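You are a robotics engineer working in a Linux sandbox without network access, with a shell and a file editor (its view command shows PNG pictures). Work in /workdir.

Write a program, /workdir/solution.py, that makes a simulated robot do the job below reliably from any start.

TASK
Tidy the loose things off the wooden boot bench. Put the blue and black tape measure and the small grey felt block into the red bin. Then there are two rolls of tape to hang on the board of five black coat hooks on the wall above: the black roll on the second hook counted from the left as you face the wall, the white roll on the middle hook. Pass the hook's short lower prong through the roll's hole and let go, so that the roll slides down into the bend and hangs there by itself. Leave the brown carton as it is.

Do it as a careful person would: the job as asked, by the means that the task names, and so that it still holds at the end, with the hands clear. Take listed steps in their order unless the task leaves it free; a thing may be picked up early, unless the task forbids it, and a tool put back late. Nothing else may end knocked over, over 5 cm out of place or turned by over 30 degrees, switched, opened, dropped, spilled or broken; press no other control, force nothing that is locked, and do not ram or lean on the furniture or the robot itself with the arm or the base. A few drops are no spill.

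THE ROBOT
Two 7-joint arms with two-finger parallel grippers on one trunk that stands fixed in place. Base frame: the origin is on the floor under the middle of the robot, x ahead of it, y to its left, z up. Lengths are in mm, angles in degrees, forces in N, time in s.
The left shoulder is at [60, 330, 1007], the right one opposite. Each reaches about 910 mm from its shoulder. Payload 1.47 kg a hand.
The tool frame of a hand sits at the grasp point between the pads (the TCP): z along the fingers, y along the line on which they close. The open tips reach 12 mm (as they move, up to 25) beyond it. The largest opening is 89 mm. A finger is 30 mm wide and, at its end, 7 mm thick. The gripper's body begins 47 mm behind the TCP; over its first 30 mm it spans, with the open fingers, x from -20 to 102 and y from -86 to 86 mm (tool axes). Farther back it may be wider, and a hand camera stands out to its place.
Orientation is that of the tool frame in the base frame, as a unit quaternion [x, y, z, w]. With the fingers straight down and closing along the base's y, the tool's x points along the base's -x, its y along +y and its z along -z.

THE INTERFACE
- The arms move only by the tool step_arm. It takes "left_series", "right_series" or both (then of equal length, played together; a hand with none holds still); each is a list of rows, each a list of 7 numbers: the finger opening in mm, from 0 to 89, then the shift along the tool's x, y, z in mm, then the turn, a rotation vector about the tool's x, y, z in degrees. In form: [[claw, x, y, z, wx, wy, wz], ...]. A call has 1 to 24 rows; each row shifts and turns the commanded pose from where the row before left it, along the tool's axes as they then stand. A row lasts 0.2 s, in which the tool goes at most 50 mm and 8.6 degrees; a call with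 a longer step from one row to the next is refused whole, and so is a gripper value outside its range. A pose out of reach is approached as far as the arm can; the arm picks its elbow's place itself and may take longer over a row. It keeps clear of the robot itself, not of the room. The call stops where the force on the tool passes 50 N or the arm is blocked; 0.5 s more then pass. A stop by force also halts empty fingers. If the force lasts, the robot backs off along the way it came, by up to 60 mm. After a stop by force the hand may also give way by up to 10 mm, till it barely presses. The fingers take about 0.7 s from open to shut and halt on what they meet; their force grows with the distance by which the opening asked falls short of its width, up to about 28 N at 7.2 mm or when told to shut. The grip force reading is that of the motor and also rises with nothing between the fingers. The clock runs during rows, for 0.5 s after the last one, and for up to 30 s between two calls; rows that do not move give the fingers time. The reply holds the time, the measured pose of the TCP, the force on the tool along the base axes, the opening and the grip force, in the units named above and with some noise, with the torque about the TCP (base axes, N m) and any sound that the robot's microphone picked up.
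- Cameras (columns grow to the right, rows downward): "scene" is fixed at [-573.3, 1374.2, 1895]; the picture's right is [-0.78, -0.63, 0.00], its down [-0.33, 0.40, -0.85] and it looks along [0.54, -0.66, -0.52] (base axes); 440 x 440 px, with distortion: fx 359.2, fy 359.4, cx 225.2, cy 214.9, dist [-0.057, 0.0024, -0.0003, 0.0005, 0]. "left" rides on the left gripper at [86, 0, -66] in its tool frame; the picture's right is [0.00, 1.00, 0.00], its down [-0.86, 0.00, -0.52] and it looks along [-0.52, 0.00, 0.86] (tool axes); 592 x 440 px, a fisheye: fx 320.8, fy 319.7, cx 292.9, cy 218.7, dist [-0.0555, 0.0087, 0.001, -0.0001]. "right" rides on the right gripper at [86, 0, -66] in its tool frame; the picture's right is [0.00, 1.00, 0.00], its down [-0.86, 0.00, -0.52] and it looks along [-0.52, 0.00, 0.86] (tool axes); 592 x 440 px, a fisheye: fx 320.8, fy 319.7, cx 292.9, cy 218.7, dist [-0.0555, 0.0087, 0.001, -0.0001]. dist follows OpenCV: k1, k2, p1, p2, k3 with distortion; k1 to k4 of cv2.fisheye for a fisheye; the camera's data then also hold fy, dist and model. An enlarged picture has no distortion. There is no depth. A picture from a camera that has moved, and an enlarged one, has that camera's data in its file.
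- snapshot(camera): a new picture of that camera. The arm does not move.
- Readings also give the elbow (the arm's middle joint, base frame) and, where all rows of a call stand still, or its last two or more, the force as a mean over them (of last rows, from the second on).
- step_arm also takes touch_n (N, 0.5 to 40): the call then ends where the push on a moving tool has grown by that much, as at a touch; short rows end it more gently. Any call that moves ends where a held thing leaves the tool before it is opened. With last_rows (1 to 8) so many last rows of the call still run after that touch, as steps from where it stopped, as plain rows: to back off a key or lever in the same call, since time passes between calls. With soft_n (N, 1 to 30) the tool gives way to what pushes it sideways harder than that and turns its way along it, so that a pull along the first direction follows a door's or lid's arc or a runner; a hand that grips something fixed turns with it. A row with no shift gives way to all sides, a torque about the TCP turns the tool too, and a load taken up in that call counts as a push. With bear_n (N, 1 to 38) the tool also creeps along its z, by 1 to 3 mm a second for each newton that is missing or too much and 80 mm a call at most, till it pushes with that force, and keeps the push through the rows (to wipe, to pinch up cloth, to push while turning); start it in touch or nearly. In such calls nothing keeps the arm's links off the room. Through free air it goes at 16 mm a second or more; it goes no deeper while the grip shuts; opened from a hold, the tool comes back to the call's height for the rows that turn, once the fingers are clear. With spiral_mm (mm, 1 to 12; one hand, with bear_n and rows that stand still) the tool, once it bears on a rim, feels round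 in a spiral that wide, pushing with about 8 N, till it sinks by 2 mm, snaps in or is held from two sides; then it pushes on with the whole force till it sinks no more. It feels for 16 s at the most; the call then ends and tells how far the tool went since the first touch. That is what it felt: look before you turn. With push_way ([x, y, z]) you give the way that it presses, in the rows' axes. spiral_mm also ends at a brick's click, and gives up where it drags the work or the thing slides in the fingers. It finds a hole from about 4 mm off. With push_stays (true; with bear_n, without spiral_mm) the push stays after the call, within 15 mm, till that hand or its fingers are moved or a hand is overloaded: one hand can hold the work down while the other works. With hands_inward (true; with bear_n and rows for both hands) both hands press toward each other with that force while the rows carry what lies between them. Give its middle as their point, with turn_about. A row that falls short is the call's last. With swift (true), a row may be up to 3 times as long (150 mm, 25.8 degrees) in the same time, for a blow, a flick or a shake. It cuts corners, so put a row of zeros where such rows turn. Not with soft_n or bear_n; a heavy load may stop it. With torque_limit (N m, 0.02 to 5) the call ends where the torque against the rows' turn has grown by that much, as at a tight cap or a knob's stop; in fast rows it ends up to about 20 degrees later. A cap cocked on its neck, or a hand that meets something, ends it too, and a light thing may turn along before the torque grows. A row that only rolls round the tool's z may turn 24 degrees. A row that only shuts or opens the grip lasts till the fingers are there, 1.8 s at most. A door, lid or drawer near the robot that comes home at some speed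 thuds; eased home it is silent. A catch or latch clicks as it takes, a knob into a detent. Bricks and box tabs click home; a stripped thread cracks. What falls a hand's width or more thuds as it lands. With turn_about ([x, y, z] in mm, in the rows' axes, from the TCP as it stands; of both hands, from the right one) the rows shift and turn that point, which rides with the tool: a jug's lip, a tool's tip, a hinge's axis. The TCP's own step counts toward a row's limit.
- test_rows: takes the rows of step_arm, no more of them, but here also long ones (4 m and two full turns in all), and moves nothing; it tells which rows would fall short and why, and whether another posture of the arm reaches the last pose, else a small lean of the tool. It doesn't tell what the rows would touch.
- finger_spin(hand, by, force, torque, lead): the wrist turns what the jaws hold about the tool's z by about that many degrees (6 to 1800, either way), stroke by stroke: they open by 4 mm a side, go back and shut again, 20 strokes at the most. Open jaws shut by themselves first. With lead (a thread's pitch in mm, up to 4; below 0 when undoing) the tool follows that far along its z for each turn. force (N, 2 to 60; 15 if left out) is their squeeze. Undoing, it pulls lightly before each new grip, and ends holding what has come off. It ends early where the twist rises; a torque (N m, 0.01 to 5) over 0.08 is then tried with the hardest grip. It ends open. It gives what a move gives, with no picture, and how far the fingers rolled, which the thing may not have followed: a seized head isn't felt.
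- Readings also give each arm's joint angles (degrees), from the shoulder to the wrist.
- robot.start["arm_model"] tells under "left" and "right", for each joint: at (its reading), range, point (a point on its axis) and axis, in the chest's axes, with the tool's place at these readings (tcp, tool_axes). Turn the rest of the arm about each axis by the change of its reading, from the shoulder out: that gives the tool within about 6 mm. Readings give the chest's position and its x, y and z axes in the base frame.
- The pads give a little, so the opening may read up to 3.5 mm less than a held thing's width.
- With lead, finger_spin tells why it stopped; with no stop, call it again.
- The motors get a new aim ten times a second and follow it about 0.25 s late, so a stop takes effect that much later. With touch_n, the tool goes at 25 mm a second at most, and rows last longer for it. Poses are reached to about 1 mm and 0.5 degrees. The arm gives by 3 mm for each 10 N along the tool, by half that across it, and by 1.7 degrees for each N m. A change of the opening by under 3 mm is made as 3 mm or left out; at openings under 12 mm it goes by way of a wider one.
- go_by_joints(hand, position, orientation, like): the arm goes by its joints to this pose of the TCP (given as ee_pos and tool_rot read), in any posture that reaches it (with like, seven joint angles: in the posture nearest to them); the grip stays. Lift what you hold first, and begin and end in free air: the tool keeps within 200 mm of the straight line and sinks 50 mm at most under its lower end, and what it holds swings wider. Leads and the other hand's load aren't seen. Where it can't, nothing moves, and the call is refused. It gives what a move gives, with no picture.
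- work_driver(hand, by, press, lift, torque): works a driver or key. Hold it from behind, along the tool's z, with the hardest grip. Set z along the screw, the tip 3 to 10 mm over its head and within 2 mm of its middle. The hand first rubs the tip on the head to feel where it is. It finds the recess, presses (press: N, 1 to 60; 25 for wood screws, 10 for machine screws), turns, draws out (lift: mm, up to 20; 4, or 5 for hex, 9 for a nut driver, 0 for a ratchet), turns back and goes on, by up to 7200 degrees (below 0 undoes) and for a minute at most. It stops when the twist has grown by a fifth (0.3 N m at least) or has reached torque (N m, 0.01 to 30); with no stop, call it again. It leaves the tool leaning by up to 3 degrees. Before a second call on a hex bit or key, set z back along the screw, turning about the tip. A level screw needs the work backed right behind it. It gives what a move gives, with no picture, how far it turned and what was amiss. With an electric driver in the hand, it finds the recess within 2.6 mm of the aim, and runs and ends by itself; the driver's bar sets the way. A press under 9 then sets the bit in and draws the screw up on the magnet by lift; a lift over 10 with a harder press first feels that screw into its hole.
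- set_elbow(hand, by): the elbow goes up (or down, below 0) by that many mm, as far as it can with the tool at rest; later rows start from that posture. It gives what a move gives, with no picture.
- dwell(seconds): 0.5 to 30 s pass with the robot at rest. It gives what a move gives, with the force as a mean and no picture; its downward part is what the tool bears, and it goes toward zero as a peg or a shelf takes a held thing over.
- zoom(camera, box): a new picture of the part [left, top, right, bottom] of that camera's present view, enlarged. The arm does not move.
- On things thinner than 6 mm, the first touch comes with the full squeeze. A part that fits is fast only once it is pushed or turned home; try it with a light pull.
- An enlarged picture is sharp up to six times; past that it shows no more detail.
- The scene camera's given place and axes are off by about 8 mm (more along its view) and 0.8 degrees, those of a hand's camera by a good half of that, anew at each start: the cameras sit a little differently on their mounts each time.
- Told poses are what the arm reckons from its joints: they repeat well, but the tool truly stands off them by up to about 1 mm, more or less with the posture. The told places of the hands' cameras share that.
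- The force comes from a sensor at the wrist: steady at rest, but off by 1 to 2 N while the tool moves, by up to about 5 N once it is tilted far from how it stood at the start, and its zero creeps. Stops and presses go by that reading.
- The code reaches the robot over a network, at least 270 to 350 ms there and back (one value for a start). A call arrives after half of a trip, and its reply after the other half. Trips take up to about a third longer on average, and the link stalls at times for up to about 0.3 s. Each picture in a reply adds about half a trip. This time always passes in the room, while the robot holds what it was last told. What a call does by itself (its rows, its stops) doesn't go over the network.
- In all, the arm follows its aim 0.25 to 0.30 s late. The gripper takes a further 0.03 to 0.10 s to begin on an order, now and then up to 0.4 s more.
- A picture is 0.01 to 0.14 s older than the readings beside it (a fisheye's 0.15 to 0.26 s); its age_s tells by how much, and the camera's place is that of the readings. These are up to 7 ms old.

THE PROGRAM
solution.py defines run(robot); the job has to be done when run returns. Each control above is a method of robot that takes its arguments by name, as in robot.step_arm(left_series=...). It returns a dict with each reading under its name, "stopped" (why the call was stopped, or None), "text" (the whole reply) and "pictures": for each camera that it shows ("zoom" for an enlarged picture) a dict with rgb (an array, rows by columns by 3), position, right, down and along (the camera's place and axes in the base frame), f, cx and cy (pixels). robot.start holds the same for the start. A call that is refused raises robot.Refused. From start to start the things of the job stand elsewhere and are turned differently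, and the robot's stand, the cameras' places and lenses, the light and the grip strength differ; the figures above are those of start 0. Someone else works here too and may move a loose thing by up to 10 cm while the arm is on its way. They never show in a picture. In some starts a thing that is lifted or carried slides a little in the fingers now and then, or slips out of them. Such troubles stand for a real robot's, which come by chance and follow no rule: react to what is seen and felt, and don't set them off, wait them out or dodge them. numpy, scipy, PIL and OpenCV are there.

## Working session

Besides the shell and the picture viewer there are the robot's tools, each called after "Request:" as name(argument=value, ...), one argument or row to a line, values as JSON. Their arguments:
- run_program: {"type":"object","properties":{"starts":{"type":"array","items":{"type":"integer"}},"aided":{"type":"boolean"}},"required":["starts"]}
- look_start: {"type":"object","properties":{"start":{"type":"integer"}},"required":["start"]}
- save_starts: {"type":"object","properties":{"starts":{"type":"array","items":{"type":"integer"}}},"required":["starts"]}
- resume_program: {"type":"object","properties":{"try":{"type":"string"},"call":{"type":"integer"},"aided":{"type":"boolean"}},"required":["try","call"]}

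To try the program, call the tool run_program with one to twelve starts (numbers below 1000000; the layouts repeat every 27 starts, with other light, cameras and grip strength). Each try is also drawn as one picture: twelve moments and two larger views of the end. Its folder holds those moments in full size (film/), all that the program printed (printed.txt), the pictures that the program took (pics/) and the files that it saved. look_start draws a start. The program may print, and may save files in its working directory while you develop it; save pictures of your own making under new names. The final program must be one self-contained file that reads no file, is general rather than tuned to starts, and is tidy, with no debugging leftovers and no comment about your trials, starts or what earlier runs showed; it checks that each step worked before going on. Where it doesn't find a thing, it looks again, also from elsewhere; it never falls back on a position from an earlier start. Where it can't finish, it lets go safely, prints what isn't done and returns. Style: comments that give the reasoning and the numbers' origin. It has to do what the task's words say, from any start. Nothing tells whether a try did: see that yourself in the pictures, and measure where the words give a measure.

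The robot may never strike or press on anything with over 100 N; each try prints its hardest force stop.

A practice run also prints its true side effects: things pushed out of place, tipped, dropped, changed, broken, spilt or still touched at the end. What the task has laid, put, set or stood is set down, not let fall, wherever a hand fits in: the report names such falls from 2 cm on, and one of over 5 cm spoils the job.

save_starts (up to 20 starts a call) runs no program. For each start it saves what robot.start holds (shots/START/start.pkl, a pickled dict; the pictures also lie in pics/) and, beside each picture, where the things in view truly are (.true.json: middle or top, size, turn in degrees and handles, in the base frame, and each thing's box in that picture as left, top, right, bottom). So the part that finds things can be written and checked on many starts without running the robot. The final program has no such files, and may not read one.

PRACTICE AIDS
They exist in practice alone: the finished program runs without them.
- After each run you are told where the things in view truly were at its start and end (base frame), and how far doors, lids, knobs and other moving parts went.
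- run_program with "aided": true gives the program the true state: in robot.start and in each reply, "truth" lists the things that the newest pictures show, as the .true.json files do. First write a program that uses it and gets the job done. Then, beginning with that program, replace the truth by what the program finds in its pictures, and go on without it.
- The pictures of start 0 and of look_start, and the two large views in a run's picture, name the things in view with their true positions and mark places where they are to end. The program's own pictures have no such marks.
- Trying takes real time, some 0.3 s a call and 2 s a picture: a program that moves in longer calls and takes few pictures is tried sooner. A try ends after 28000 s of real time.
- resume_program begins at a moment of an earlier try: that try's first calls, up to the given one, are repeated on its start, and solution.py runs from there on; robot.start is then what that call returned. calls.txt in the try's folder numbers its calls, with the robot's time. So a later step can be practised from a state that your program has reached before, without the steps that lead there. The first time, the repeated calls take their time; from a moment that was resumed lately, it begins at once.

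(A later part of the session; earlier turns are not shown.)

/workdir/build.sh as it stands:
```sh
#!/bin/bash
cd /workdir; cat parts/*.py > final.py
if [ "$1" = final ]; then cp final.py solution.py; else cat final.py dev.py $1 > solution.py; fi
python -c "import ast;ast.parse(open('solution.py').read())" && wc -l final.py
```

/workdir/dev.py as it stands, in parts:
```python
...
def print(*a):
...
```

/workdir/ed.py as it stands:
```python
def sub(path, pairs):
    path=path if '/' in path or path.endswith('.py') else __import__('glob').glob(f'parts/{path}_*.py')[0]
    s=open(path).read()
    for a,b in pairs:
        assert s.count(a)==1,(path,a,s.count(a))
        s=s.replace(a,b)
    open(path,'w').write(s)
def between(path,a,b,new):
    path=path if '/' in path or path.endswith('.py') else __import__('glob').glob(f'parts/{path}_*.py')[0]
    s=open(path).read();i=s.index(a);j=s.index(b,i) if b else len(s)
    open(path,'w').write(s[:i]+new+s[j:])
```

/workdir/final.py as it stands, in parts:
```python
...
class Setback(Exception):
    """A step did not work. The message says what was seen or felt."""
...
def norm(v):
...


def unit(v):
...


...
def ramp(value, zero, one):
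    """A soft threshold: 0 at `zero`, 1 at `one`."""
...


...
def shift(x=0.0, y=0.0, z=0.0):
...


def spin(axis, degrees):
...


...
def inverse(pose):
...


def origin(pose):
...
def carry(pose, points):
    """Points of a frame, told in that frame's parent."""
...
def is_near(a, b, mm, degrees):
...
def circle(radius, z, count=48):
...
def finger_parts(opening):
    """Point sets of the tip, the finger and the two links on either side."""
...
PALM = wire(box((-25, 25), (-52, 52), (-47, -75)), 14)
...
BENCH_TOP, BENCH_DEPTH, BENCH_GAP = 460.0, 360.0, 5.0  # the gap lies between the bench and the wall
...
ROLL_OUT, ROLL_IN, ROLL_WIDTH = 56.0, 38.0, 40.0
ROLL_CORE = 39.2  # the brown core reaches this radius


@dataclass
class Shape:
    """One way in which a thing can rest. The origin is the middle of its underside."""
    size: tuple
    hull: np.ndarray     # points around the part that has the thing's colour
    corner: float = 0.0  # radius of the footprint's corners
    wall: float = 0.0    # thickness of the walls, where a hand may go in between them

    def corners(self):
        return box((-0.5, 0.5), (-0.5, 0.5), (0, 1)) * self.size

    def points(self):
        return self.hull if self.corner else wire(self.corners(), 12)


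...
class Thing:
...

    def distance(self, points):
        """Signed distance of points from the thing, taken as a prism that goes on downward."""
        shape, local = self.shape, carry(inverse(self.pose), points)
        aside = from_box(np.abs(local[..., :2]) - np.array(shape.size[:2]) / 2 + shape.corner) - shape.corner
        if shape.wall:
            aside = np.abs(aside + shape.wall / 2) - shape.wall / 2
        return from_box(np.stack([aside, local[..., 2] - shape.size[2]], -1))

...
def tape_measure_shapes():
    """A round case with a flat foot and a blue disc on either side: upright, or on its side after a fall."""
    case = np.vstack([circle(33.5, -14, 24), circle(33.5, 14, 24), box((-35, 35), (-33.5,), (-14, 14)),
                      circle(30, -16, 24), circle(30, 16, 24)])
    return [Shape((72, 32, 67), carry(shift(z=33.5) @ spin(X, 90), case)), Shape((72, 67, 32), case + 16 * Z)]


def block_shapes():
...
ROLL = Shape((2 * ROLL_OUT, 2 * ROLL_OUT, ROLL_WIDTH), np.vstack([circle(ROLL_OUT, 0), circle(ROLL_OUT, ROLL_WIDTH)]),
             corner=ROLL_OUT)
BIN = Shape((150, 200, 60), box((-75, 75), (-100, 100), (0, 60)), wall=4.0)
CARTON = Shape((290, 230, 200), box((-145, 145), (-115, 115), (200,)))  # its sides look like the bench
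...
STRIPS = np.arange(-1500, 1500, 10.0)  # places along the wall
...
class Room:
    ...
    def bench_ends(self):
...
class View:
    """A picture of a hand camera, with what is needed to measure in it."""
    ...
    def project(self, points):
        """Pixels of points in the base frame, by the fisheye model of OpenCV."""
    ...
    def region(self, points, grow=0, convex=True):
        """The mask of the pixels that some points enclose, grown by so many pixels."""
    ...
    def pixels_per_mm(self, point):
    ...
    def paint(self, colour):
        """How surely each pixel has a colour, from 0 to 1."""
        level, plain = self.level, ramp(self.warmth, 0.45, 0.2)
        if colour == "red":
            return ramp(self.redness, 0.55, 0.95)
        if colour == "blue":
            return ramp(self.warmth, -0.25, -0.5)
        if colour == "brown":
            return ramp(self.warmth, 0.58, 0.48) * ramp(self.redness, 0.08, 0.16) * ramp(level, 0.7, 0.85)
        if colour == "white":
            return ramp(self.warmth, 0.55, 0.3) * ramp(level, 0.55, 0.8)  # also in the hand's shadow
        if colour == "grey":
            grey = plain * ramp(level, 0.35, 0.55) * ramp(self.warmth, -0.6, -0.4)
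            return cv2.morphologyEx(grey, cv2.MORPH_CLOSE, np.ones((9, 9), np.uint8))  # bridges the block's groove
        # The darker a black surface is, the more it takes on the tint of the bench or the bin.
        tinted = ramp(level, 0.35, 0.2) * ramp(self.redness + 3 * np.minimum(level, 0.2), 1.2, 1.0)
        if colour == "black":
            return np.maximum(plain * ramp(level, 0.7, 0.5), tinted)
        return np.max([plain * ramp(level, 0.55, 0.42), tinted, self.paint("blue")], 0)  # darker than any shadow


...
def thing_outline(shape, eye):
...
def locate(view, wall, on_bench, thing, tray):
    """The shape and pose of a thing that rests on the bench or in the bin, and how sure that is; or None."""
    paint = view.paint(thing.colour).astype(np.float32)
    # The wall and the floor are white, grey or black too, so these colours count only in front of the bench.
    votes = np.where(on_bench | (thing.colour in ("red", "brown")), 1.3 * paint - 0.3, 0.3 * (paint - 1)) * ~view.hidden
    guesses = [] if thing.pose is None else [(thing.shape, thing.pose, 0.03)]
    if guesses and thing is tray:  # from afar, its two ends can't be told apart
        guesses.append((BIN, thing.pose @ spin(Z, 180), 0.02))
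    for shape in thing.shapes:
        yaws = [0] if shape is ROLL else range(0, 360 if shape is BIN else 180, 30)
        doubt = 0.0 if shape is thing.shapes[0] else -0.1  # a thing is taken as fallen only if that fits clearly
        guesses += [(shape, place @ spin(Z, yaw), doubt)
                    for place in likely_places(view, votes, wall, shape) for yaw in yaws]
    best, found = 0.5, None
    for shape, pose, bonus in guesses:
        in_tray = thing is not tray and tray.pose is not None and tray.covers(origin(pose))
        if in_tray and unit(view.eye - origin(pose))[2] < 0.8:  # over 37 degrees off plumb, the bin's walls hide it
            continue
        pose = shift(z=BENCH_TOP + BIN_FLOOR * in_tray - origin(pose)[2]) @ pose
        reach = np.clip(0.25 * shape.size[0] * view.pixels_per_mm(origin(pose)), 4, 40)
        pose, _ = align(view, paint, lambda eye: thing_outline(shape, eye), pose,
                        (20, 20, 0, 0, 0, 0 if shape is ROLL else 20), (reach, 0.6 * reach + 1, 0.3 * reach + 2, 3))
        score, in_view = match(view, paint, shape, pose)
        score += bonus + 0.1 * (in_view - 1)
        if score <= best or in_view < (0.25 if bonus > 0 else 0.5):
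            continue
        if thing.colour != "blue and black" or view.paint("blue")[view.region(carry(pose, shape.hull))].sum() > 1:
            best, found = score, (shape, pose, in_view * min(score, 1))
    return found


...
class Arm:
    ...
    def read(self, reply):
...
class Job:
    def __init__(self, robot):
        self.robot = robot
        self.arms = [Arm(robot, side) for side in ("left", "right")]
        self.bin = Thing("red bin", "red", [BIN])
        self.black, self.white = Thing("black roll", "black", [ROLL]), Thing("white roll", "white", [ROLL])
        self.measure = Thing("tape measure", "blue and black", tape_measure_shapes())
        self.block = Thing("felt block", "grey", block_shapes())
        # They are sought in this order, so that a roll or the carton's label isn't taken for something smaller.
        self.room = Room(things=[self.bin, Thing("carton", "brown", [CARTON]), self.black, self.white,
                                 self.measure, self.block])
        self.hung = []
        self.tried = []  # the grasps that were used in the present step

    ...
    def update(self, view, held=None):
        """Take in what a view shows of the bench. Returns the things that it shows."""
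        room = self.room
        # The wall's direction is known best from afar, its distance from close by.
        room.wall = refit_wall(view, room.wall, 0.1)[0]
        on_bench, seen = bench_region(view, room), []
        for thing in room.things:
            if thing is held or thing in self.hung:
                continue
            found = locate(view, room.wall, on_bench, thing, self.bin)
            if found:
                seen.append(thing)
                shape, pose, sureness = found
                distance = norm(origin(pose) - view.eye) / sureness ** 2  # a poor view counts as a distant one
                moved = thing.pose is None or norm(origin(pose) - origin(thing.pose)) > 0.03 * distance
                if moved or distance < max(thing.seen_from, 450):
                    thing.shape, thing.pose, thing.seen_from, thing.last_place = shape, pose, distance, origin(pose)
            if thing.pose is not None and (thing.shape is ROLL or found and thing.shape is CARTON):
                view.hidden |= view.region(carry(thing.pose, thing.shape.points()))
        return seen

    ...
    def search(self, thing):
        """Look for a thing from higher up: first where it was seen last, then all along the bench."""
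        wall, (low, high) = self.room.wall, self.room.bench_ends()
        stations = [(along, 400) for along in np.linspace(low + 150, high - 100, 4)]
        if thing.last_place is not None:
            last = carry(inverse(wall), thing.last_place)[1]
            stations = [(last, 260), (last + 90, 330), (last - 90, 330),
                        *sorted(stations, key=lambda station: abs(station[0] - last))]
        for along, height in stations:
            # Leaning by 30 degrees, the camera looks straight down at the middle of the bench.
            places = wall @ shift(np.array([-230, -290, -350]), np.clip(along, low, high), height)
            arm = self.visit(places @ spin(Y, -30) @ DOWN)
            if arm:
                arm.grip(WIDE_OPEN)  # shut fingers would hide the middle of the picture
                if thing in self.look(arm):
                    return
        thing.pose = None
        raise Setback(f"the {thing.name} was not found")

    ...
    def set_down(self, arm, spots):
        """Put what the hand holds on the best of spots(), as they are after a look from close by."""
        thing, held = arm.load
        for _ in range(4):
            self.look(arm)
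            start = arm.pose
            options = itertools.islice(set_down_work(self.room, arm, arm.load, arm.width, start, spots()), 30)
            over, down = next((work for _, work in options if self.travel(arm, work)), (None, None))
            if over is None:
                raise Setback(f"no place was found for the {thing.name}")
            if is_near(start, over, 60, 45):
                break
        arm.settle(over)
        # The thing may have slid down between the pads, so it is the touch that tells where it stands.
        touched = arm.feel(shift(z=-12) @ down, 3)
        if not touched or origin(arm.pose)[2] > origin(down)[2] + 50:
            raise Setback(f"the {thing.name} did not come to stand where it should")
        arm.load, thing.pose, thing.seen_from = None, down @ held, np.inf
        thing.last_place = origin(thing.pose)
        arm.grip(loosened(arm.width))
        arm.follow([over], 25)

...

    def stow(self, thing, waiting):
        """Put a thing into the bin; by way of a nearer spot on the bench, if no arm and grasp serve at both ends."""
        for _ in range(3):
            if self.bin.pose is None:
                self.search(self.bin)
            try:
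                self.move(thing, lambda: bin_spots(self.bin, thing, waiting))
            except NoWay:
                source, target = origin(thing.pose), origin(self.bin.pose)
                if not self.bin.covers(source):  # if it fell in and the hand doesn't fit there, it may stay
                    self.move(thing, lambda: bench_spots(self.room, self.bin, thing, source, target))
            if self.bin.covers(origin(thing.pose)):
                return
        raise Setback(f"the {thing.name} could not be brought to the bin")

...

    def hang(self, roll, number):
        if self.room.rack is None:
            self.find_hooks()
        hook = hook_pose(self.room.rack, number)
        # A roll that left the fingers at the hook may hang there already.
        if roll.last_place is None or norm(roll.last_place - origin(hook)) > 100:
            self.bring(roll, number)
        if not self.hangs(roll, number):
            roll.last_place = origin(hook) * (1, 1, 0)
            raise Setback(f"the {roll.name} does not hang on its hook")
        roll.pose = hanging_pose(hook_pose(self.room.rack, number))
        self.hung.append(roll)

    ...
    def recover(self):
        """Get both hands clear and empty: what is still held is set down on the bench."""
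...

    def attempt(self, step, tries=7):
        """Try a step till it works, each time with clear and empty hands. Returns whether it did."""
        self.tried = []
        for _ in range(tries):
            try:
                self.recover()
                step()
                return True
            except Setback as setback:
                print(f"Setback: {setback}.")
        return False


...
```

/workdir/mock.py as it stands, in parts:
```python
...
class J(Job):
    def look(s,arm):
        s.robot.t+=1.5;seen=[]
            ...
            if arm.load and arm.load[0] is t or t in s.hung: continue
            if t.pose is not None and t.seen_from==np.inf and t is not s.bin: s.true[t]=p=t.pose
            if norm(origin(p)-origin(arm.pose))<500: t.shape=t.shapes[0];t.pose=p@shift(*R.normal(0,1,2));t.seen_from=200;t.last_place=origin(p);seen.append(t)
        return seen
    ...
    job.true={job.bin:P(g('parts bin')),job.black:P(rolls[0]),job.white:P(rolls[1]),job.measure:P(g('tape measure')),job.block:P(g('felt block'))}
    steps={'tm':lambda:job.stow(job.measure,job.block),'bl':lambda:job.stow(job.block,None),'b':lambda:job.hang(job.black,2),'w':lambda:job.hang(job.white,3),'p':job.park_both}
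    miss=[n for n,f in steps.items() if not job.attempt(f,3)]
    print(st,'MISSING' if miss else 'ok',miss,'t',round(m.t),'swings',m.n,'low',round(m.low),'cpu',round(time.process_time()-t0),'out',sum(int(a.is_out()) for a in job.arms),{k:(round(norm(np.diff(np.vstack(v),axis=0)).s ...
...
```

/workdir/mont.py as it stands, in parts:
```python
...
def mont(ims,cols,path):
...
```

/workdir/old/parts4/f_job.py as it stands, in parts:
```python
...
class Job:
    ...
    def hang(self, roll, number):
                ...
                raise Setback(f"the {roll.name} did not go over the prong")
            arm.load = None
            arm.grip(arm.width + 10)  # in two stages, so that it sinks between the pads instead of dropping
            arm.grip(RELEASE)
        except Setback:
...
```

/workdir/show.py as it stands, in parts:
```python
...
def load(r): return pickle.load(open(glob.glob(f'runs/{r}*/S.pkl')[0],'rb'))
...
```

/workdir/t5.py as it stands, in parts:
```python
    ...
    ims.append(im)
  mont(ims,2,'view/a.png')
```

```bash
cd /workdir && cat > tu.py <<'E'
# replay Job.update on saved views; report small things
import pickle,sys,glob
exec(open('final.py').read())
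np.set_printoptions(precision=1,suppress=True,linewidth=200)
N={'tape measure':'tape measure','felt block':'felt block'}
def mk(s):
    v=View(s['p'],s['mount'],s['cast'])
    for part in [PALM,*finger_parts(s['w'])]: v.hidden|=v.region(carry(s['tool'],part),3)
    return v
class R: start=None
Arm.__init__=lambda s,*a:None
E={};miss=0;fresh='-f' in sys.argv
for r in [a for a in sys.argv[1:] if a[0]!='-']:
  for f in sorted(glob.glob(f'runs/{r}*/S.pkl')):
    S=pickle.load(open(f,'rb'));last=[]
    for k,s in enumerate(S):
        if s['wall'] is None or origin(s['tool'])[2]>900 or s['load'] or not s['truth']: continue
        if last and np.allclose(s['tool'],last[-1],atol=4): continue
        last.append(s['tool'])
        j=Job(R);j.room.wall=s['wall'];j.room.benched=(STRIPS>-1e9)&False
        for t in j.room.things:
            t.pose=s['known'][t.name];t.shape=t.shapes[0]
            if t.pose is not None and origin(t.pose)[2]>600: j.hung.append(t)
            if t.name in N:
                c=[x for x in s['truth'] if x['name']==t.name]
                if fresh or t.pose is None or not c or norm(origin(t.pose)[:2]-c[0]['centre'][:2])>110: t.pose=None
        v=mk(s);hid=v.hidden.copy()
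        try: seen=j.update(v)
        except Setback: continue
        o=''
        for t in (j.measure,j.block):
            c=[x for x in s['truth'] if x['name']==t.name]
            if t not in seen:
                if c:
                    p=np.array(c[0]['centre']);px=v.project(p).astype(int)
                    if norm(p-v.eye)<420 and 30<px[0]<560 and 30<px[1]<410 and not hid[px[1],px[0]] and unit(v.eye-p)[2]>.8: o+=f" MISSED {t.name} d{norm(p-v.eye):.0f} tilt{c[0]['tilt']}";miss+=1
                continue
            if not c: o+=f' GHOST {t.name} {t.seen_from:.0f}';continue
            tt=c[0];p=t.pose;e=origin(p)[:2]-tt['centre'][:2];d=norm(origin(p)-v.eye)
            dy=(np.degrees(np.arctan2(p[1,0],p[0,0]))-tt['yaw']+90)%180-90 if tt['tilt']<10 else 0
            if d<330: E.setdefault(t.name,[]).append((norm(e),abs(dy)))
            if norm(e)>(4 if d<330 else 15) or d<330 and (abs(dy)>5 or (t.shape is not t.shapes[0])!=(tt['tilt']>10)): o+=f" {t.name}{'' if t.shape is t.shapes[0] else '(fallen)'} {e} {dy:.0f} d{d:.0f}/{t.seen_from:.0f} tilt{tt['tilt']}"
        if o: print(f.split('/')[1],k,o,flush=True)
for n,e in E.items(): print(n,len(e),np.median(e,0),np.max(e,0))
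E
cp final.py old/final6.py; sed 's#final.py#old/final6.py#' tu.py > tu0.py
python - <<'E'
from ed import *
sub('c',[('''            return ramp(self.warmth, -0.25, -0.5)
''','''            return ramp(self.warmth, -0.38, -0.58)  # the felt is bluish, but only down to -0.33
'''),
("grey = plain * ramp(level, 0.35, 0.55) * ramp","grey = plain * ramp(level, 0.25, 0.4) * ramp"),
('''        return np.max([plain * ramp(level, 0.55, 0.42), tinted, self.paint("blue")], 0)  # darker than any shadow
''','''        clip = int(26 * self.pixels_per_mm(self.eye * (1, 1, 0) + (BENCH_TOP + 30) * Z))  # it is bright and 26 mm wide
        disc = cv2.morphologyEx(self.paint("blue"), cv2.MORPH_CLOSE, np.ones((clip | 1, clip | 1), np.uint8))
        return np.max([plain * ramp(level, 0.55, 0.42), tinted, disc], 0)  # darker than any shadow
'''),
('''        guesses += [(shape, place @ spin(Z, yaw), doubt)
                    for place in likely_places(view, votes, wall, shape) for yaw in yaws]
    best, found = 0.5, None
''','''        # Someone may move a thing by 100 mm. What lies much further off than that only looks like it.
        guesses += [(shape, place @ spin(Z, yaw), doubt) for place in likely_places(view, votes, wall, shape)
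                    if thing.pose is None or is_near(place, thing.pose, 160, np.inf) for yaw in yaws]
    best, found, blue = 0.5, None, view.paint("blue") * ~view.hidden
'''),
('''        if thing.colour != "blue and black" or view.paint("blue")[view.region(carry(pose, shape.hull))].sum() > 1:
            best, found = score, (shape, pose, in_view * min(score, 1))
''','''        # In a shadow, grey and black look alike; the blue tells the tape measure from the block.
        has_blue = blue[view.region(carry(pose, shape.hull))].sum() > 1
        if has_blue == {"blue and black": True, "grey": False}.get(thing.colour, has_blue):
            best, found = score, (shape, pose, in_view * min(score, 1))
''')])
sub('i',[('''            if thing.pose is not None and (thing.shape is ROLL or found and thing.shape is CARTON):
''','''            if thing.pose is not None and thing is not self.bin and (found or thing.shape is not CARTON):
'''),
('''        wall, (low, high) = self.room.wall, self.room.bench_ends()
        stations =''','''        wall, (low, high), thing.pose = self.room.wall, self.room.bench_ends(), None
        stations ='''),
('''        thing.pose = None
        raise Setback(f"the {thing.name} was not found")''','''        raise Setback(f"the {thing.name} was not found")''')])
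E
./build.sh; export OMP_NUM_THREADS=1; (python tu0.py 014 015 016 017 019 > m0.txt 2>&1 & python tu.py 014 015 016 017 019 > m1.txt 2>&1; wait); cat m0.txt; echo NEW; cat m1.txt
```

```text
1615 final.py
014_start0 7  tape measure [ 4.3 14.8] 22 d273/757 tilt1
014_start2 4  felt block [-7.7 23.3] 30 d378/2963 tilt0
014_start3 16  felt block(fallen) [ -3.6 -24.6] 0 d824/2123 tilt90
014_start3 18  felt block [ -4.4 -17.7] 0 d624/1540 tilt90
014_start3 21  felt block(fallen) [-21.7  18.6] 0 d480/4687 tilt90
014_start3 23  felt block(fallen) [ -4.1 -23.6] 0 d824/1871 tilt90
014_start3 25  felt block [ -5.2 -18.7] 0 d625/1506 tilt90
014_start3 28  felt block [-27.4  23. ] 0 d480/4184 tilt90
014_start3 30  felt block(fallen) [ -3.6 -27.1] 0 d828/2278 tilt90
014_start3 32  felt block [ -4.7 -17.7] 0 d625/1587 tilt90
014_start3 37  felt block(fallen) [ -3.3 -27. ] 0 d827/2397 tilt90
014_start3 39  felt block [ -4.6 -17.2] 0 d624/1542 tilt90
014_start3 44  felt block(fallen) [ -2.7 -20. ] 0 d822/2981 tilt90
014_start3 46  felt block [ -4.9 -18.3] 0 d626/1565 tilt90
014_start3 53  felt block [ -4.1 -18.6] 0 d626/1605 tilt90
014_start3 58  felt block(fallen) [ -5.5 -41.5] 0 d837/2446 tilt90
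014_start3 60  felt block [ -3.8 -17.2] 0 d623/1744 tilt90
014_start3 65  felt block(fallen) [ -6.4 -44.6] 0 d840/2928 tilt90
014_start3 67  felt block [ -4.9 -17.3] 0 d625/1602 tilt90
014_start3 72  felt block(fallen) [ -6.3 -45.3] 0 d843/2834 tilt90
014_start3 74  felt block [ -4.  -18.1] 0 d624/1531 tilt90
014_start3 85  felt block [ -4.1 -17.7] 0 d625/1586 tilt90
014_start3 90  felt block(fallen) [ -3.1 -27.3] 0 d826/2177 tilt90
014_start3 92  felt block [ -4.2 -15.3] 0 d624/1789 tilt90
014_start3 97  felt block(fallen) [ -3.6 -26.4] 0 d827/2156 tilt90
014_start3 99  felt block [ -4.3 -17. ] 0 d624/1628 tilt90
014_start3 104  felt block(fallen) [ -3.1 -25.1] 0 d826/2026 tilt90
014_start3 106  felt block [ -3.8 -17.7] 0 d627/1757 tilt90
014_start3 111  felt block(fallen) [ -5.6 -49.7] 0 d845/2808 tilt90
014_start3 115  felt block [-12.7  13.9] 0 d492/2076 tilt90
014_start3 117  felt block(fallen) [ -3.8 -27.2] 0 d828/2013 tilt90
014_start3 121  felt block [-10.1  14.2] 0 d492/1991 tilt90
014_start3 123  felt block(fallen) [ -4.7 -32.9] 0 d831/2412 tilt90
016_start0 12  felt block [  4.2 -16.2] 0 d253/463 tilt90
016_start0 15  felt block [ 18.4 -10.5] 0 d253/626 tilt90
016_start16 2  tape measure [ 0.5 -8.3] -18 d220/613 tilt1
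016_start16 41  felt block [-6.4 -0.8] 0 d281/2291 tilt0
016_start16 49  felt block [-6.2 -0.4] 0 d281/2639 tilt0
016_start22 17  tape measure [ 1.3 -2.3] 7 d242/343 tilt1
016_start22 20  tape measure [ 1.9 -2. ] -8 d241/354 tilt1
016_start3 5  tape measure [1.  4.7] -1 d234/411 tilt1
019_start12 2  felt block [-19.   18.2] -1 d423/825 tilt0
019_start12 8  felt block [-20.6   2.6] 0 d398/1249 tilt90
019_start12 15  felt block [-0.8 -1.4] 0 d231/256 tilt180
019_start16 6  tape measure [ -7.  575.2] 62 d245/580 tilt1
019_start22 3  MISSED tape measure d351 tilt90 felt block [-45.5 250.1] 10 d369/919 tilt0
019_start22 4  felt block(fallen) [-32.2 246.8] 11 d439/1454 tilt0
019_start22 6  felt block [-43.2 248.2] 11 d506/1101 tilt0
019_start22 9  tape measure [-15.7   7.4] 0 d239/722 tilt90
019_start22 10  tape measure [-16.8  -1.2] 0 d240/792 tilt90
019_start22 12  MISSED tape measure d215 tilt90
019_start22 14  tape measure [-15.3   3.1] 0 d230/865 tilt90
019_start22 15  tape measure [-12.6   9.1] 0 d236/792 tilt90
019_start22 17  tape measure [-12.1  11. ] 0 d241/839 tilt90
019_start22 18  tape measure [-15.6   2.9] 0 d226/856 tilt90
019_start22 20  felt block [ 13.1 225.5] 0 d440/1307 tilt0
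019_start22 22  tape measure [11.7 12.6] 0 d351/874 tilt90
019_start22 28  MISSED tape measure d267 tilt90
tape measure 49 [2.2 0.5] [575.2  62. ]
felt block 92 [1.5 0.4] [21.1  2.9]
NEW
014_start0 7  tape measure [4.5 9.4] 21 d276/651 tilt1 felt block [ -2.  -14.7] -2 d234/401 tilt0
014_start2 4  felt block [-5.4 19.3] -88 d375/2112 tilt0
014_start3 16  felt block(fallen) [ -3.4 -24.8] 0 d824/2089 tilt90
014_start3 21  felt block [-16.3  10.6] 0 d475/4661 tilt90
014_start3 23  felt block(fallen) [ -4.4 -24.6] 0 d825/1942 tilt90
014_start3 28  felt block [-27.5  23.3] 0 d480/3998 tilt90
014_start3 30  felt block(fallen) [ -3.4 -23.7] 0 d825/2296 tilt90
014_start3 37  felt block(fallen) [ -2.  -15.2] 0 d818/2536 tilt90
014_start3 44  felt block(fallen) [ -3.5 -26.3] 0 d827/2316 tilt90
014_start3 58  felt block(fallen) [ -4.3 -20.7] 0 d821/2086 tilt90
014_start3 65  felt block(fallen) [ -5.5 -28.1] 0 d827/2531 tilt90
014_start3 72  felt block(fallen) [ -4.7 -24. ] 0 d826/2291 tilt90
014_start3 83  felt block(fallen) [ -3.5 -22.1] 0 d823/2196 tilt90
014_start3 90  felt block(fallen) [ -2.3 -22.2] 0 d822/2344 tilt90
014_start3 97  felt block(fallen) [ -3.3 -24.5] 0 d825/2257 tilt90
014_start3 104  felt block(fallen) [ -2.8 -24.2] 0 d825/2233 tilt90
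014_start3 111  felt block(fallen) [ -3.7 -24.2] 0 d825/2119 tilt90
014_start3 115  felt block [-10.6  14. ] 0 d491/1875 tilt90
014_start3 121  felt block [-10.7  14.3] 0 d492/1933 tilt90
014_start3 123  felt block(fallen) [ -4.4 -30. ] 0 d829/2697 tilt90
016_start0 12  felt block [  4.2 -16.1] 0 d253/456 tilt90
016_start0 15  felt block [ 22.6 -24.2] 0 d259/881 tilt90
016_start16 2  tape measure [ 0.7 -8.4] -18 d220/613 tilt1
016_start22 20  tape measure [ 0.9 -2.5] -6 d240/348 tilt1
016_start22 63  felt block [-9.3 -8.6] 6 d228/436 tilt0
016_start3 5  tape measure [0.9 4.8] -2 d234/417 tilt1
016_start3 14  felt block [-5.6  6.8] -0 d218/275 tilt0
019_start12 8  felt block [-19.    2.2] 0 d397/1102 tilt90
019_start12 15  felt block [-0.9 -1.5] 0 d231/256 tilt180
019_start22 3  MISSED tape measure d351 tilt90
019_start22 7  tape measure [-20.9 -11.6] 0 d644/1947 tilt90
019_start22 9  tape measure [-15.9   7.1] 0 d239/492 tilt90
019_start22 10  tape measure(fallen) [-3.8 -1.7] 0 d242/517 tilt90
019_start22 12  tape measure [-1.9  4.9] 0 d228/437 tilt90
019_start22 18  tape measure [-2.4  2.6] 0 d225/483 tilt90
019_start22 22  tape measure [12.2 12.4] 0 d351/608 tilt90
019_start22 28  tape measure [6.9 1.8] 0 d278/538 tilt90
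tape measure 50 [2.  0.5] [17.4 20.6]
felt block 93 [1.5 0.4] [33.1  6.5]
```

```bash
cd /workdir && cat > tw.py <<'E'
# show paint for given views:  run:k:thing ...
import sys
src=open('tu.py').read();exec(src[:src.index('E={}')])
from mont import mont
ims=[]
for a in sys.argv[1:]:
    r,k,n=a.split(':');s=pickle.load(open(glob.glob(f'runs/{r}*/S.pkl')[-1],'rb'))[int(k)]
    j=Job(R);j.room.wall=s['wall']
    for t in j.room.things:
        t.pose=s['known'][t.name];t.shape=t.shapes[0]
        if t.pose is not None and origin(t.pose)[2]>600: j.hung.append(t)
        if t.name in N:
            c=[x for x in s['truth'] if x['name']==t.name]
            if t.pose is None or not c or norm(origin(t.pose)[:2]-c[0]['centre'][:2])>110: t.pose=None
    v=mk(s);t=j.measure if n=='t' else j.block;hid={};_l=locate
    def locate(view,w,ob,th,tr): hid[th]=view.hidden.copy();return _l(view,w,ob,th,tr)
    seen=j.update(v);locate=_l
    c=v.project(np.array([x for x in s['truth'] if x['name']==t.name][0]['centre']));K=2
    rgb=(np.clip(v.lens['rgb']/255.,0,1)**0.6*255).astype(np.uint8);pa=np.repeat((v.paint(t.colour)*255).astype(np.uint8)[...,None],3,2);pa[hid[t]]=(pa[hid[t]]*.5+(0,0,110)).astype(np.uint8)
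    for im in (rgb,pa):
        im=cv2.resize(im,None,fx=K,fy=K,interpolation=cv2.INTER_CUBIC)
        if t in seen:
            for p in v.project(carry(t.pose,thing_outline(t.shape,carry(inverse(t.pose),v.eye))[:,0])): cv2.circle(im,tuple(np.round((p+.5)*K-.5).astype(int).tolist()),1,(0,255,0),-1)
        im=cv2.getRectSubPix(im,(330,330),(float(c[0]*K),float(c[1]*K)));cv2.putText(im,a,(3,14),0,.5,(255,255,0));ims.append(im)
mont(ims,4,'view/a.png')
E
python tw.py 014_start0:7:b 014_start0:7:t 016_start22:63:b 016_start3:14:b 016_start16:2:t 019_start22:9:t 019_start22:12:t 016_start0:12:b
```

```text
(no output)
```

View /workdir/view/a.png

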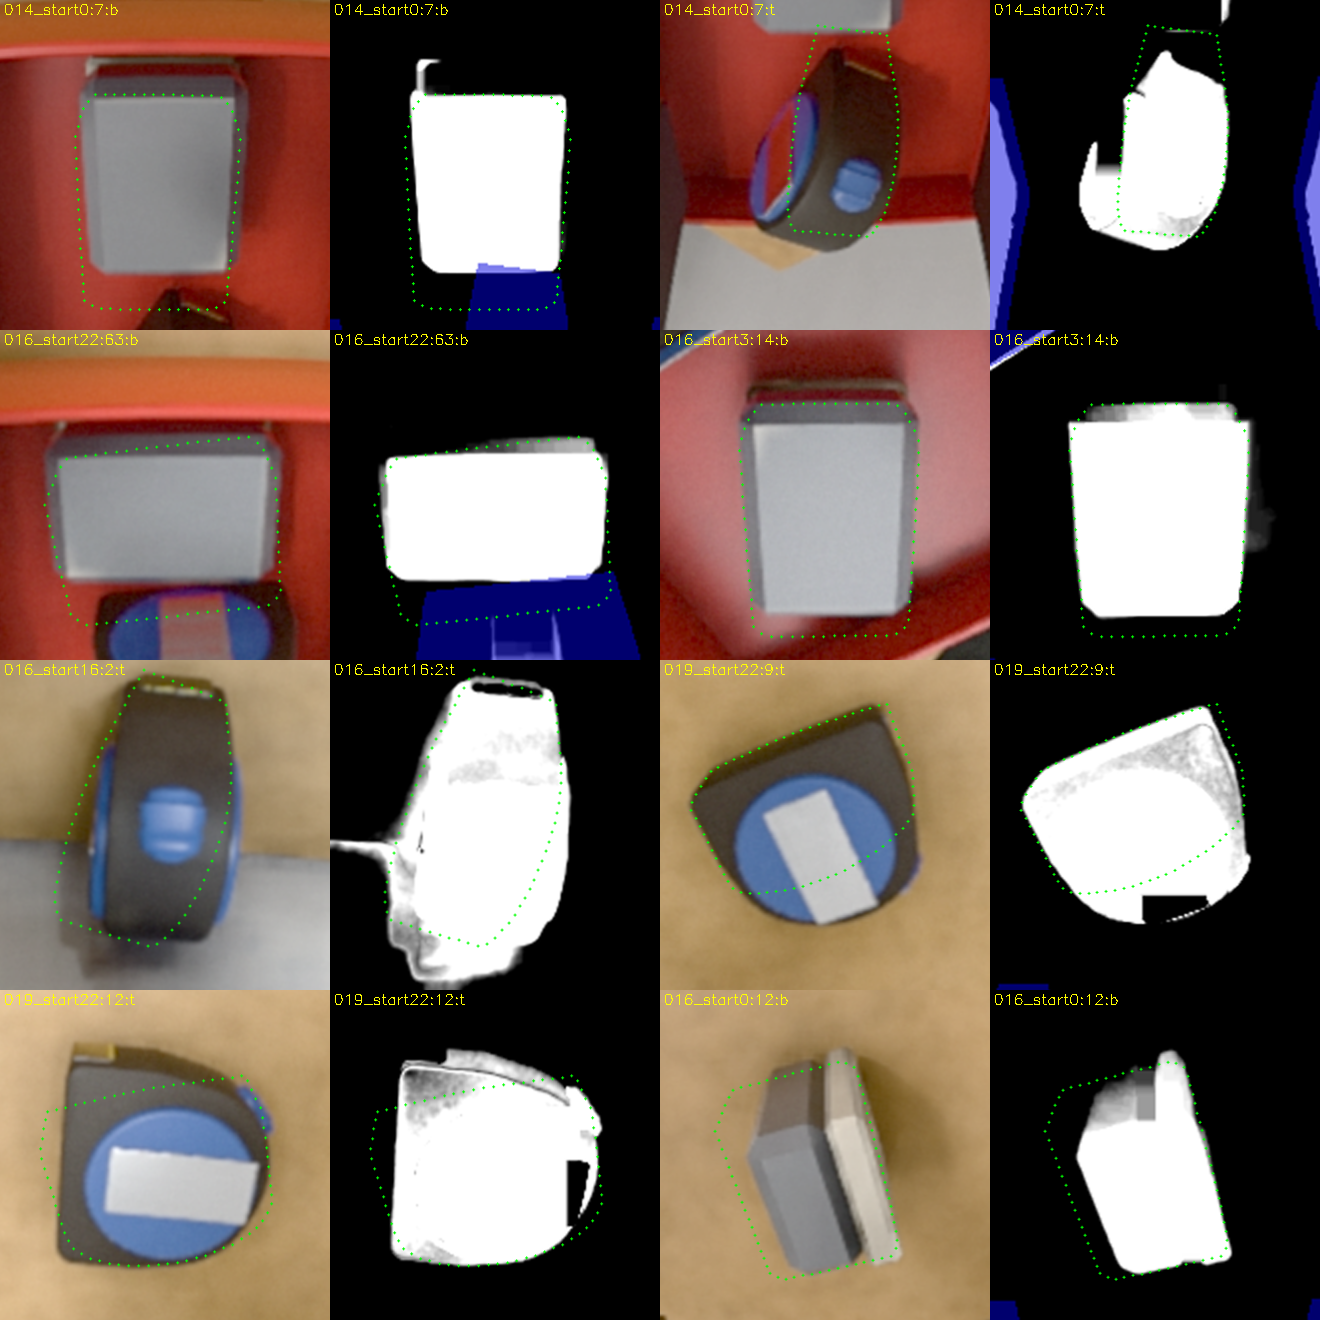

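```bash
cd /workdir && python - <<'E'
from ed import *
sub('c',[("yaws = [0] if shape is ROLL else range(0, 360 if shape is BIN else 180, 30)","yaws = range(0, shape.period, 30)"),
("grey = plain * ramp(level, 0.25, 0.4) * ramp","grey = ramp(self.warmth, 0.52, 0.3) * ramp(level, 0.25, 0.4) * ramp")])
sub('b',[("""    wall: float = 0.0    # thickness of the walls, where a hand may go in between them
""","""    wall: float = 0.0    # thickness of the walls, where a hand may go in between them
    period: int = 180    # it looks the same when turned by so much
"""),("""    return [Shape((72, 32, 67), carry(shift(z=33.5) @ spin(X, 90), case)), Shape((72, 67, 32), case + 16 * Z)]
""","""    return [Shape((72, 32, 67), carry(shift(z=33.5) @ spin(X, 90), case)),
            Shape((72, 67, 32), case + 16 * Z, period=360)]
"""),("corner=ROLL_OUT)","corner=ROLL_OUT, period=1)"),("wall=4.0)","wall=4.0, period=360)")])
E
./build.sh; export OMP_NUM_THREADS=1; (python tv.py 0 27 > m0.txt 2>&1 & python tu.py 014_start0 014_start2 015 016 017 019 > m1.txt 2>&1; wait); cat m0.txt | cut -c1-220; echo NEW; cat m1.txt
```

```text
1617 final.py
0 wall 0.4 -0.06 | bin:4/0 black:3 white:5 tm:3/-0 block:3/-0 carton:- | bin:4/-1 black:- white:9 tm:4/12 block:5/8 carton:- | 1.9
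1 wall -1.0 0.03 | bin:4/0 black:5 white:6 tm:7/-13 block:5/-3 carton:[-87. 395.] | bin:2/-1 black:3 white:3 tm:2/-1 block:3/-1 carton:[-79. 399.] | 1.7
2 wall 1.1 0.08 | bin:4/-1 black:3 white:2 tm:0/-9 block:1/-1 carton:[-86. 397.] | bin:2/-0 black:0 white:5 tm:0/4 block:3/-1 carton:- | 1.6
3 wall 5.7 -0.03 | bin:5/-1 black:3 white:6 tm:4/9 block:4/1 carton:[-81. 397.] | bin:3/-1 black:4 white:3 tm:2/-1 block:1/-2 carton:- | 1.7
4 wall -0.3 -0.18 | bin:1/-1 black:2 white:2 tm:2/-3 block:1/-3 carton:[-85. 396.] | bin:5/0 black:9 white:7 tm:5/-1 block:6/3 carton:- | 1.6
5 wall 1.1 -0.04 | bin:7/1 black:4 white:5 tm:8/1 block:7/0 carton:- | bin:3/-0 black:4 white:1 tm:2/0 block:4/-2 carton:[-109.  367.] | 1.7
6 wall 6.5 -0.06 | bin:4/0 black:3 white:6 tm:4/4 block:4/1 carton:[-81. 398.] | bin:6/-1 black:9 white:5 tm:6/-0 block:2/-1 carton:- | 1.6
7 wall 3.1 -0.06 | bin:5/1 black:3 white:4 tm:7/7 block:3/-2 carton:[-85. 395.] | bin:4/0 black:10 white:3 tm:7/10 block:3/1 carton:- | 1.8
8 wall 4.5 -0.07 | bin:3/0 black:2 white:4 tm:4/-1 block:3/1 carton:[-83. 396.] | bin:3/0 black:6 white:3 tm:2/-6 block:4/-1 carton:- | 1.7
9 wall 9.5 -0.15 | bin:6/1 black:5 white:7 tm:6/5 block:6/3 carton:- | bin:7/-0 black:8 white:7 tm:7/-0 block:8/2 carton:- | 1.7
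10 wall -2.2 0.01 | bin:3/1 black:6 white:2 tm:4/-3 block:4/0 carton:[-88. 396.] | bin:5/-1 black:5 white:6 tm:5/5 block:4/-1 carton:- | 1.7
11 wall 1.7 0.11 | bin:5/1 black:1 white:4 tm:4/14 block:3/-2 carton:[ 61. 384.] | bin:4/-0 black:2 white:7 tm:4/6 block:5/-1 carton:[-76. 400.] | 1.6
12 wall 3.0 0.12 | bin:2/0 black:1 white:3 tm:4/-1 block:1/-2 carton:- | bin:6/-0 black:- white:9 tm:9/0 block:- carton:- | 2.1
13 wall -1.4 0.29 | bin:1/2 black:6 white:1 tm:7/-14 block:3/0 carton:[-91. 397.] | bin:1/1 black:3 white:3 tm:1/4 block:3/2 carton:- | 1.7
14 wall -6.6 -0.30 | bin:16/2 black:15 white:12 tm:14/13 block:13/-2 carton:[-86. 385.] | bin:7/-0 black:5 white:8 tm:4/3 block:4/-1 carton:- | 1.6
15 wall 3.2 0.15 | bin:3/-0 black:2 white:2 tm:2/2 block:1/-0 carton:- | bin:3/-0 black:- white:7 tm:2/-2 block:2/-2 carton:- | 1.8
16 wall -1.1 0.06 | bin:3/1 black:3 white:3 tm:3/-0 block:3/1 carton:- | bin:4/-0 black:9 white:2 tm:1/15 block:2/4 carton:- | 1.7
17 wall -0.9 -0.03 | bin:8/2 black:7 white:5 tm:12/-20 block:21/90 carton:- | bin:2/0 black:6 white:0 tm:2/4 block:4/-1 carton:[-81. 395.] | 1.5
18 wall 2.8 -0.06 | bin:2/1 black:3 white:2 tm:5/-2 block:1/-0 carton:- | bin:5/-0 black:2 white:6 tm:3/-4 block:4/-0 carton:- | 1.7
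19 wall 0.6 0.03 | bin:9/-1 black:6 white:7 tm:5/-1 block:7/-1 carton:[-86. 392.] | bin:1/-0 black:2 white:5 tm:0/4 block:3/-1 carton:- | 1.6
20 wall 2.3 0.05 | bin:4/-2 black:3 white:3 tm:6/-11 block:3/-1 carton:[-83. 397.] | bin:5/1 black:7 white:1 tm:4/6 block:1/-0 carton:[-110.  364.] | 1.6
21 wall 9.9 -0.09 | bin:4/0 black:0 white:3 tm:3/-9 block:1/3 carton:- | bin:7/-0 black:8 white:8 tm:7/1 block:8/3 carton:- | 1.6
22 wall 2.5 -0.10 | bin:- black:5 white:3 tm:12/22 block:860/83 carton:[-88. 405.] | bin:4/-1 black:8 white:3 tm:3/2 block:4/-1 carton:[-105.  361.] | 2.0
23 wall 4.2 -0.10 | bin:2/-0 black:2 white:3 tm:4/3 block:2/1 carton:[-80. 399.] | bin:5/-0 black:7 white:3 tm:4/-7 block:1/4 carton:- | 1.6
24 wall 9.6 0.14 | bin:7/1 black:6 white:9 tm:6/-2 block:5/0 carton:[-80. 397.] | bin:5/0 black:7 white:5 tm:6/3 block:15/-88 carton:- | 1.7
25 wall -4.9 -0.03 | bin:5/1 black:9 white:4 tm:11/-12 block:7/0 carton:[-91. 398.] | bin:6/0 black:4 white:5 tm:2/8 block:4/-0 carton:- | 1.7
26 wall -1.6 0.15 | bin:1/-2 black:2 white:3 tm:5/-17 block:2/2 carton:- | bin:1/-0 black:4 white:3 tm:1/1 block:3/1 carton:[-84. 398.] | 1.7
wall [ 1.92 -0.01] [3.97 0.12]
bin 53 [ 1.47 -1.27 -0.06] [4.25 2.33 0.8 ]
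black 51 [-1.24 -1.48  0.  ] [3.89 2.76 0.  ]
white 54 [1.06 0.65 0.  ] [4.15 3.24 0.  ]
tm 54 [ 0.56 -0.55  0.35] [3.28 3.03 5.21]
block 53 [ 0.05  0.27 -0.09] [3.93 2.12 1.6 ]
NEW
014_start0 7  tape measure [4.5 9.4] 21 d276/651 tilt1 felt block [ -2.2 -14.7] -2 d234/400 tilt0
014_start2 4  felt block [-8.1 18.4] -80 d374/2479 tilt0
016_start0 10  felt block [-6.5 15.6] 0 d575/1786 tilt90
016_start0 15  felt block [  9.9 -13.4] 0 d251/649 tilt90
016_start16 2  tape measure [ 0.7 -8.4] -18 d220/613 tilt1
016_start22 20  tape measure [ 0.9 -2.5] -6 d240/348 tilt1
016_start22 63  felt block [-9.3 -8.8] 6 d228/437 tilt0
016_start3 5  tape measure [0.9 4.8] -2 d234/417 tilt1
016_start3 14  felt block [-5.6  6.9] -1 d218/311 tilt0
019_start12 15  felt block [-0.8 -1.4] 0 d231/249 tilt180
019_start22 3  MISSED tape measure d351 tilt90
019_start22 7  tape measure [-20.9 -11.6] 0 d644/1947 tilt90
019_start22 22  tape measure [12.2 12.4] 0 d351/608 tilt90
tape measure 47 [1.9 0.5] [10.4 20.6]
felt block 91 [1.6 0.5] [16.6  6.5]
```

```bash
cd /workdir && python - <<'E'
from ed import *
sub('c',[('''        # Someone may move a thing by 100 mm. What lies much further off than that only looks like it.
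        guesses += [(shape, place @ spin(Z, yaw), doubt) for place in likely_places(view, votes, wall, shape)
                    if thing.pose is None or is_near(place, thing.pose, 160, np.inf) for yaw in yaws]
''','''        guesses += [(shape, place @ spin(Z, yaw), doubt)
                    for place in likely_places(view, votes, wall, shape) for yaw in yaws]
''')])
between('i','            if found:\n                seen.append','            if thing.pose is not None and thing is not self.bin','''            if found and thing.is_seen(*found, view.eye):
                seen.append(thing)
''')
sub('b',[('''    def distance(self, points):
        """Signed distance of points from the thing''','''    def is_seen(self, shape, pose, sureness, eye):
        """Take in a find, unless a better view contradicts it. Someone may have moved the thing, but only by 100 mm."""
        distance = norm(origin(pose) - eye) / sureness ** 2  # a poor view counts as a distant one
        if self.pose is not None:
            moved = norm(origin(pose) - origin(self.pose))
            if distance > max(self.seen_from, CLOSE) and not 0.03 * distance < moved < 160:
                return moved < 160
        self.put(shape, pose, distance)
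        return True

    def put(self, shape, pose, seen_from):
        self.shape, self.pose, self.seen_from, self.last_place = shape, pose, seen_from, origin(pose)

    def distance(self, points):
        """Signed distance of points from the thing'''),
("ROLL_CORE = 39.2  # the brown core reaches this radius\n","ROLL_CORE = 39.2  # the brown core reaches this radius\nCLOSE = 450.0     # a view from this near places a thing well enough to grasp it\n")])
sub('i',[('''        arm.load, thing.pose, thing.seen_from = None, down @ held, np.inf
        thing.last_place = origin(thing.pose)
''','''        arm.load = None
        thing.put(thing.shape, down @ held, CLOSE)
'''),
('''    def stow(self, thing, waiting):
        """Put a thing into the bin; by way of a nearer spot on the bench, if no arm and grasp serve at both ends."""
''','''    def stow(self, thing):
        """Put a thing into the bin; by way of a nearer spot on the bench, if no arm and grasp serve at both ends."""
        waiting = self.block if thing is self.measure else None
'''),
('''    def hang(self, roll, number):
''','''    def hang(self, roll):
        number = self.hook_numbers[roll]
'''),
('''        self.hung = []
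''','''        self.hook_numbers, self.hung = {self.black: 2, self.white: 3}, []
'''),
])
between('i','    def attempt(self',None,'''    def attempt(self, step, *things, tries=7):
        """Try a step till it works, each time with clear and empty hands. Returns whether it did."""
        self.tried = []
        for _ in range(tries):
            try:
                self.recover()
                step(*things)
                return True
            except Setback as setback:
                print(f"Setback: {setback}.")
                for thing in things:  # it may have been placed wrongly, so it is sought afresh
                    thing.pose = None
        return False


def run(robot):
    job = Job(robot)
    if not job.attempt(job.first_look, tries=1):
        print("Not done: nothing was touched.")
        return
    loose = [job.measure, job.block]
    for _ in range(2):  # one of them may be in the way of the other, so what is left gets a second turn
        loose = [thing for thing in loose if not job.attempt(job.stow, thing)]
    missing = [f"the {thing.name} into the bin" for thing in loose]
    missing += [f"the {roll.name} onto its hook" for roll in (job.black, job.white) if not job.attempt(job.hang, roll)]
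    if not job.attempt(job.park_both):
        missing.append("the hands clear and empty")
    print("Not done: " + "; ".join(missing) + "." if missing else "Done.")
''')
sub('mock.py',[("job.stow(job.measure,job.block)","job.stow(job.measure)"),("job.stow(job.block,None)","job.stow(job.block)"),("job.hang(job.black,2)","job.hang(job.black)"),("job.hang(job.white,3)","job.hang(job.white)"),("job.attempt(f,3)","job.attempt(f,tries=3)"),("t.seen_from==np.inf","t.seen_from==CLOSE")])
E
./build.sh;  OMP_NUM_THREADS=1 python mock.py "[1,24]"
```

```text
1630 final.py
1 ok [] t 299 swings [12, 3] low 17 cpu 32 out 0 [(45,623),(55,606),(116,0),(116,0)] ta:r0 ta:r0 fe:r0 fe:r0 bl:l0 ~ bl:l0 wh:l4 wh:l4
24 ok [] t 341 swings [5, 0] low 20 cpu 40 out 0 [(44,623),(78,602),(121,0),(116,0)] ta:r0 ta:r0 NOWAY felt block fe:l44 ~ fe:l44 fe:r0 fe:r0 bl:l0 bl:l0 wh:l0 wh:l0
[194.1 144.8   2.3   0.8] [346.  242.3   5.    2.5]
```

Request:
run_program(
  starts=[16,22,15,24],
  aided=true,
)

```text
start 16: the program ran to its end; ended at 818 s after 555 calls; force stops 0; side effects: none; picture: runs/025_start16/film.png
truly, at the start (base frame, mm): tape measure middle [613.0, -96.0, 493.0], turned 179.0 degrees; parts bin middle [539.0, -315.0, 490.0], turned 175.0 degrees; felt block middle [508.0, 219.0, 477.0], turned -178.0 degrees; tape roll middle [540.0, 500.0, 480.0], turned -90.0 degrees; second coat hooks hook top [595.0, 490.0, 1568.0], turned -90.0 degrees; tape roll middle [540.0, 360.0, 480.0], turned -90.0 degrees; third coat hooks hook top [595.0, 350.0, 1568.0], turned -90.0 degrees
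truly, at the end (base frame, mm): tape measure middle [532.0, -362.0, 497.0], turned 175.0 degrees; parts bin middle [539.0, -315.0, 490.0], turned 175.0 degrees; felt block middle [543.0, -291.0, 481.0], turned 174.0 degrees; tape roll middle [540.0, 500.0, 480.0], turned -90.0 degrees; second coat hooks hook top [595.0, 490.0, 1568.0], turned -90.0 degrees; tape roll middle [595.0, 350.0, 1498.0], turned -90.0 degrees; third coat hooks hook top [595.0, 350.0, 1568.0], turned -90.0 degrees
[216] Setback: the hand did not come to stand over the black roll.
[298] Setback: the hand did not come to stand over the black roll.
[383] Setback: the hand did not come to stand over the black roll.
[471] Setback: the hand did not come to stand over the black roll.
[550] Setback: the hand did not come to stand over the black roll.
[630] Setback: the hand did not come to stand over the black roll.
[710] Setback: the hand did not come to stand over the black roll.
[818] Not done: the black roll onto its hook.

start 22: the program ran to its end; ended at 358 s after 206 calls; force stops 0; side effects: none; picture: runs/025_start22/film.png
truly, at the start (base frame, mm): tape measure middle [292.0, -348.0, 493.0], turned 67.0 degrees; parts bin middle [78.0, -671.0, 490.0], turned -49.0 degrees; felt block middle [382.0, -611.0, 477.0], turned 136.0 degrees; tape roll middle [665.0, -240.0, 480.0], turned -135.0 degrees; second coat hooks hook top [697.0, -286.0, 1568.0], turned -135.0 degrees; tape roll middle [566.0, -339.0, 480.0], turned -135.0 degrees; third coat hooks hook top [598.0, -385.0, 1568.0], turned -135.0 degrees
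truly, at the end (base frame, mm): tape measure middle [41.0, -703.0, 497.0], turned 71.0 degrees; parts bin middle [78.0, -671.0, 490.0], turned -49.0 degrees; felt block middle [115.0, -663.0, 489.0], turned 116.0 degrees; tape roll middle [700.0, -288.0, 1501.0], turned -129.0 degrees; second coat hooks hook top [697.0, -286.0, 1568.0], turned -135.0 degrees; tape roll middle [597.0, -385.0, 1498.0], turned -135.0 degrees; third coat hooks hook top [598.0, -385.0, 1568.0], turned -135.0 degrees
[86] Setback: the felt block slipped out of the fingers.
[358] Done.

start 15: the program ran to its end; ended at 350 s after 200 calls; force stops 0; side effects: none; picture: runs/025_start15/film.png
truly, at the start (base frame, mm): tape measure middle [276.0, 444.0, 493.0], turned 140.0 degrees; parts bin middle [659.0, 160.0, 490.0], turned 158.0 degrees; felt block middle [443.0, 297.0, 477.0], turned 99.0 degrees; tape roll middle [170.0, 735.0, 480.0], turned -45.0 degrees; second coat hooks hook top [216.0, 767.0, 1568.0], turned -45.0 degrees; tape roll middle [269.0, 636.0, 480.0], turned -45.0 degrees; third coat hooks hook top [315.0, 668.0, 1568.0], turned -45.0 degrees
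truly, at the end (base frame, mm): tape measure middle [643.0, 116.0, 497.0], turned 143.0 degrees; parts bin middle [659.0, 160.0, 490.0], turned 158.0 degrees; felt block middle [672.0, 193.0, 481.0], turned 83.0 degrees; tape roll middle [217.0, 767.0, 1498.0], turned -45.0 degrees; second coat hooks hook top [216.0, 767.0, 1568.0], turned -45.0 degrees; tape roll middle [314.0, 667.0, 1498.0], turned -63.0 degrees; third coat hooks hook top [315.0, 668.0, 1568.0], turned -45.0 degrees
[350] Done.

start 24: the program ran to its end; ended at 427 s after 225 calls; force stops 0; side effects: none; picture: runs/025_start24/film.png
truly, at the start (base frame, mm): tape measure middle [548.0, -94.0, 493.0], turned 17.0 degrees; parts bin middle [451.0, -369.0, 490.0], turned -3.0 degrees; felt block middle [534.0, 271.0, 477.0], turned -113.0 degrees; tape roll middle [640.0, 400.0, 480.0], turned -90.0 degrees; second coat hooks hook top [695.0, 390.0, 1568.0], turned -90.0 degrees; tape roll middle [640.0, 260.0, 480.0], turned -90.0 degrees; third coat hooks hook top [695.0, 250.0, 1568.0], turned -90.0 degrees
truly, at the end (base frame, mm): tape measure middle [449.0, -418.0, 497.0], turned -3.0 degrees; parts bin middle [451.0, -369.0, 490.0], turned -3.0 degrees; felt block middle [481.0, -336.0, 481.0], turned -81.0 degrees; tape roll middle [695.0, 390.0, 1498.0], turned -90.0 degrees; second coat hooks hook top [695.0, 390.0, 1568.0], turned -90.0 degrees; tape roll middle [696.0, 250.0, 1498.0], turned -90.0 degrees; third coat hooks hook top [695.0, 250.0, 1568.0], turned -90.0 degrees
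[170] Setback: the felt block slipped out of the fingers.
[427] Done.
```

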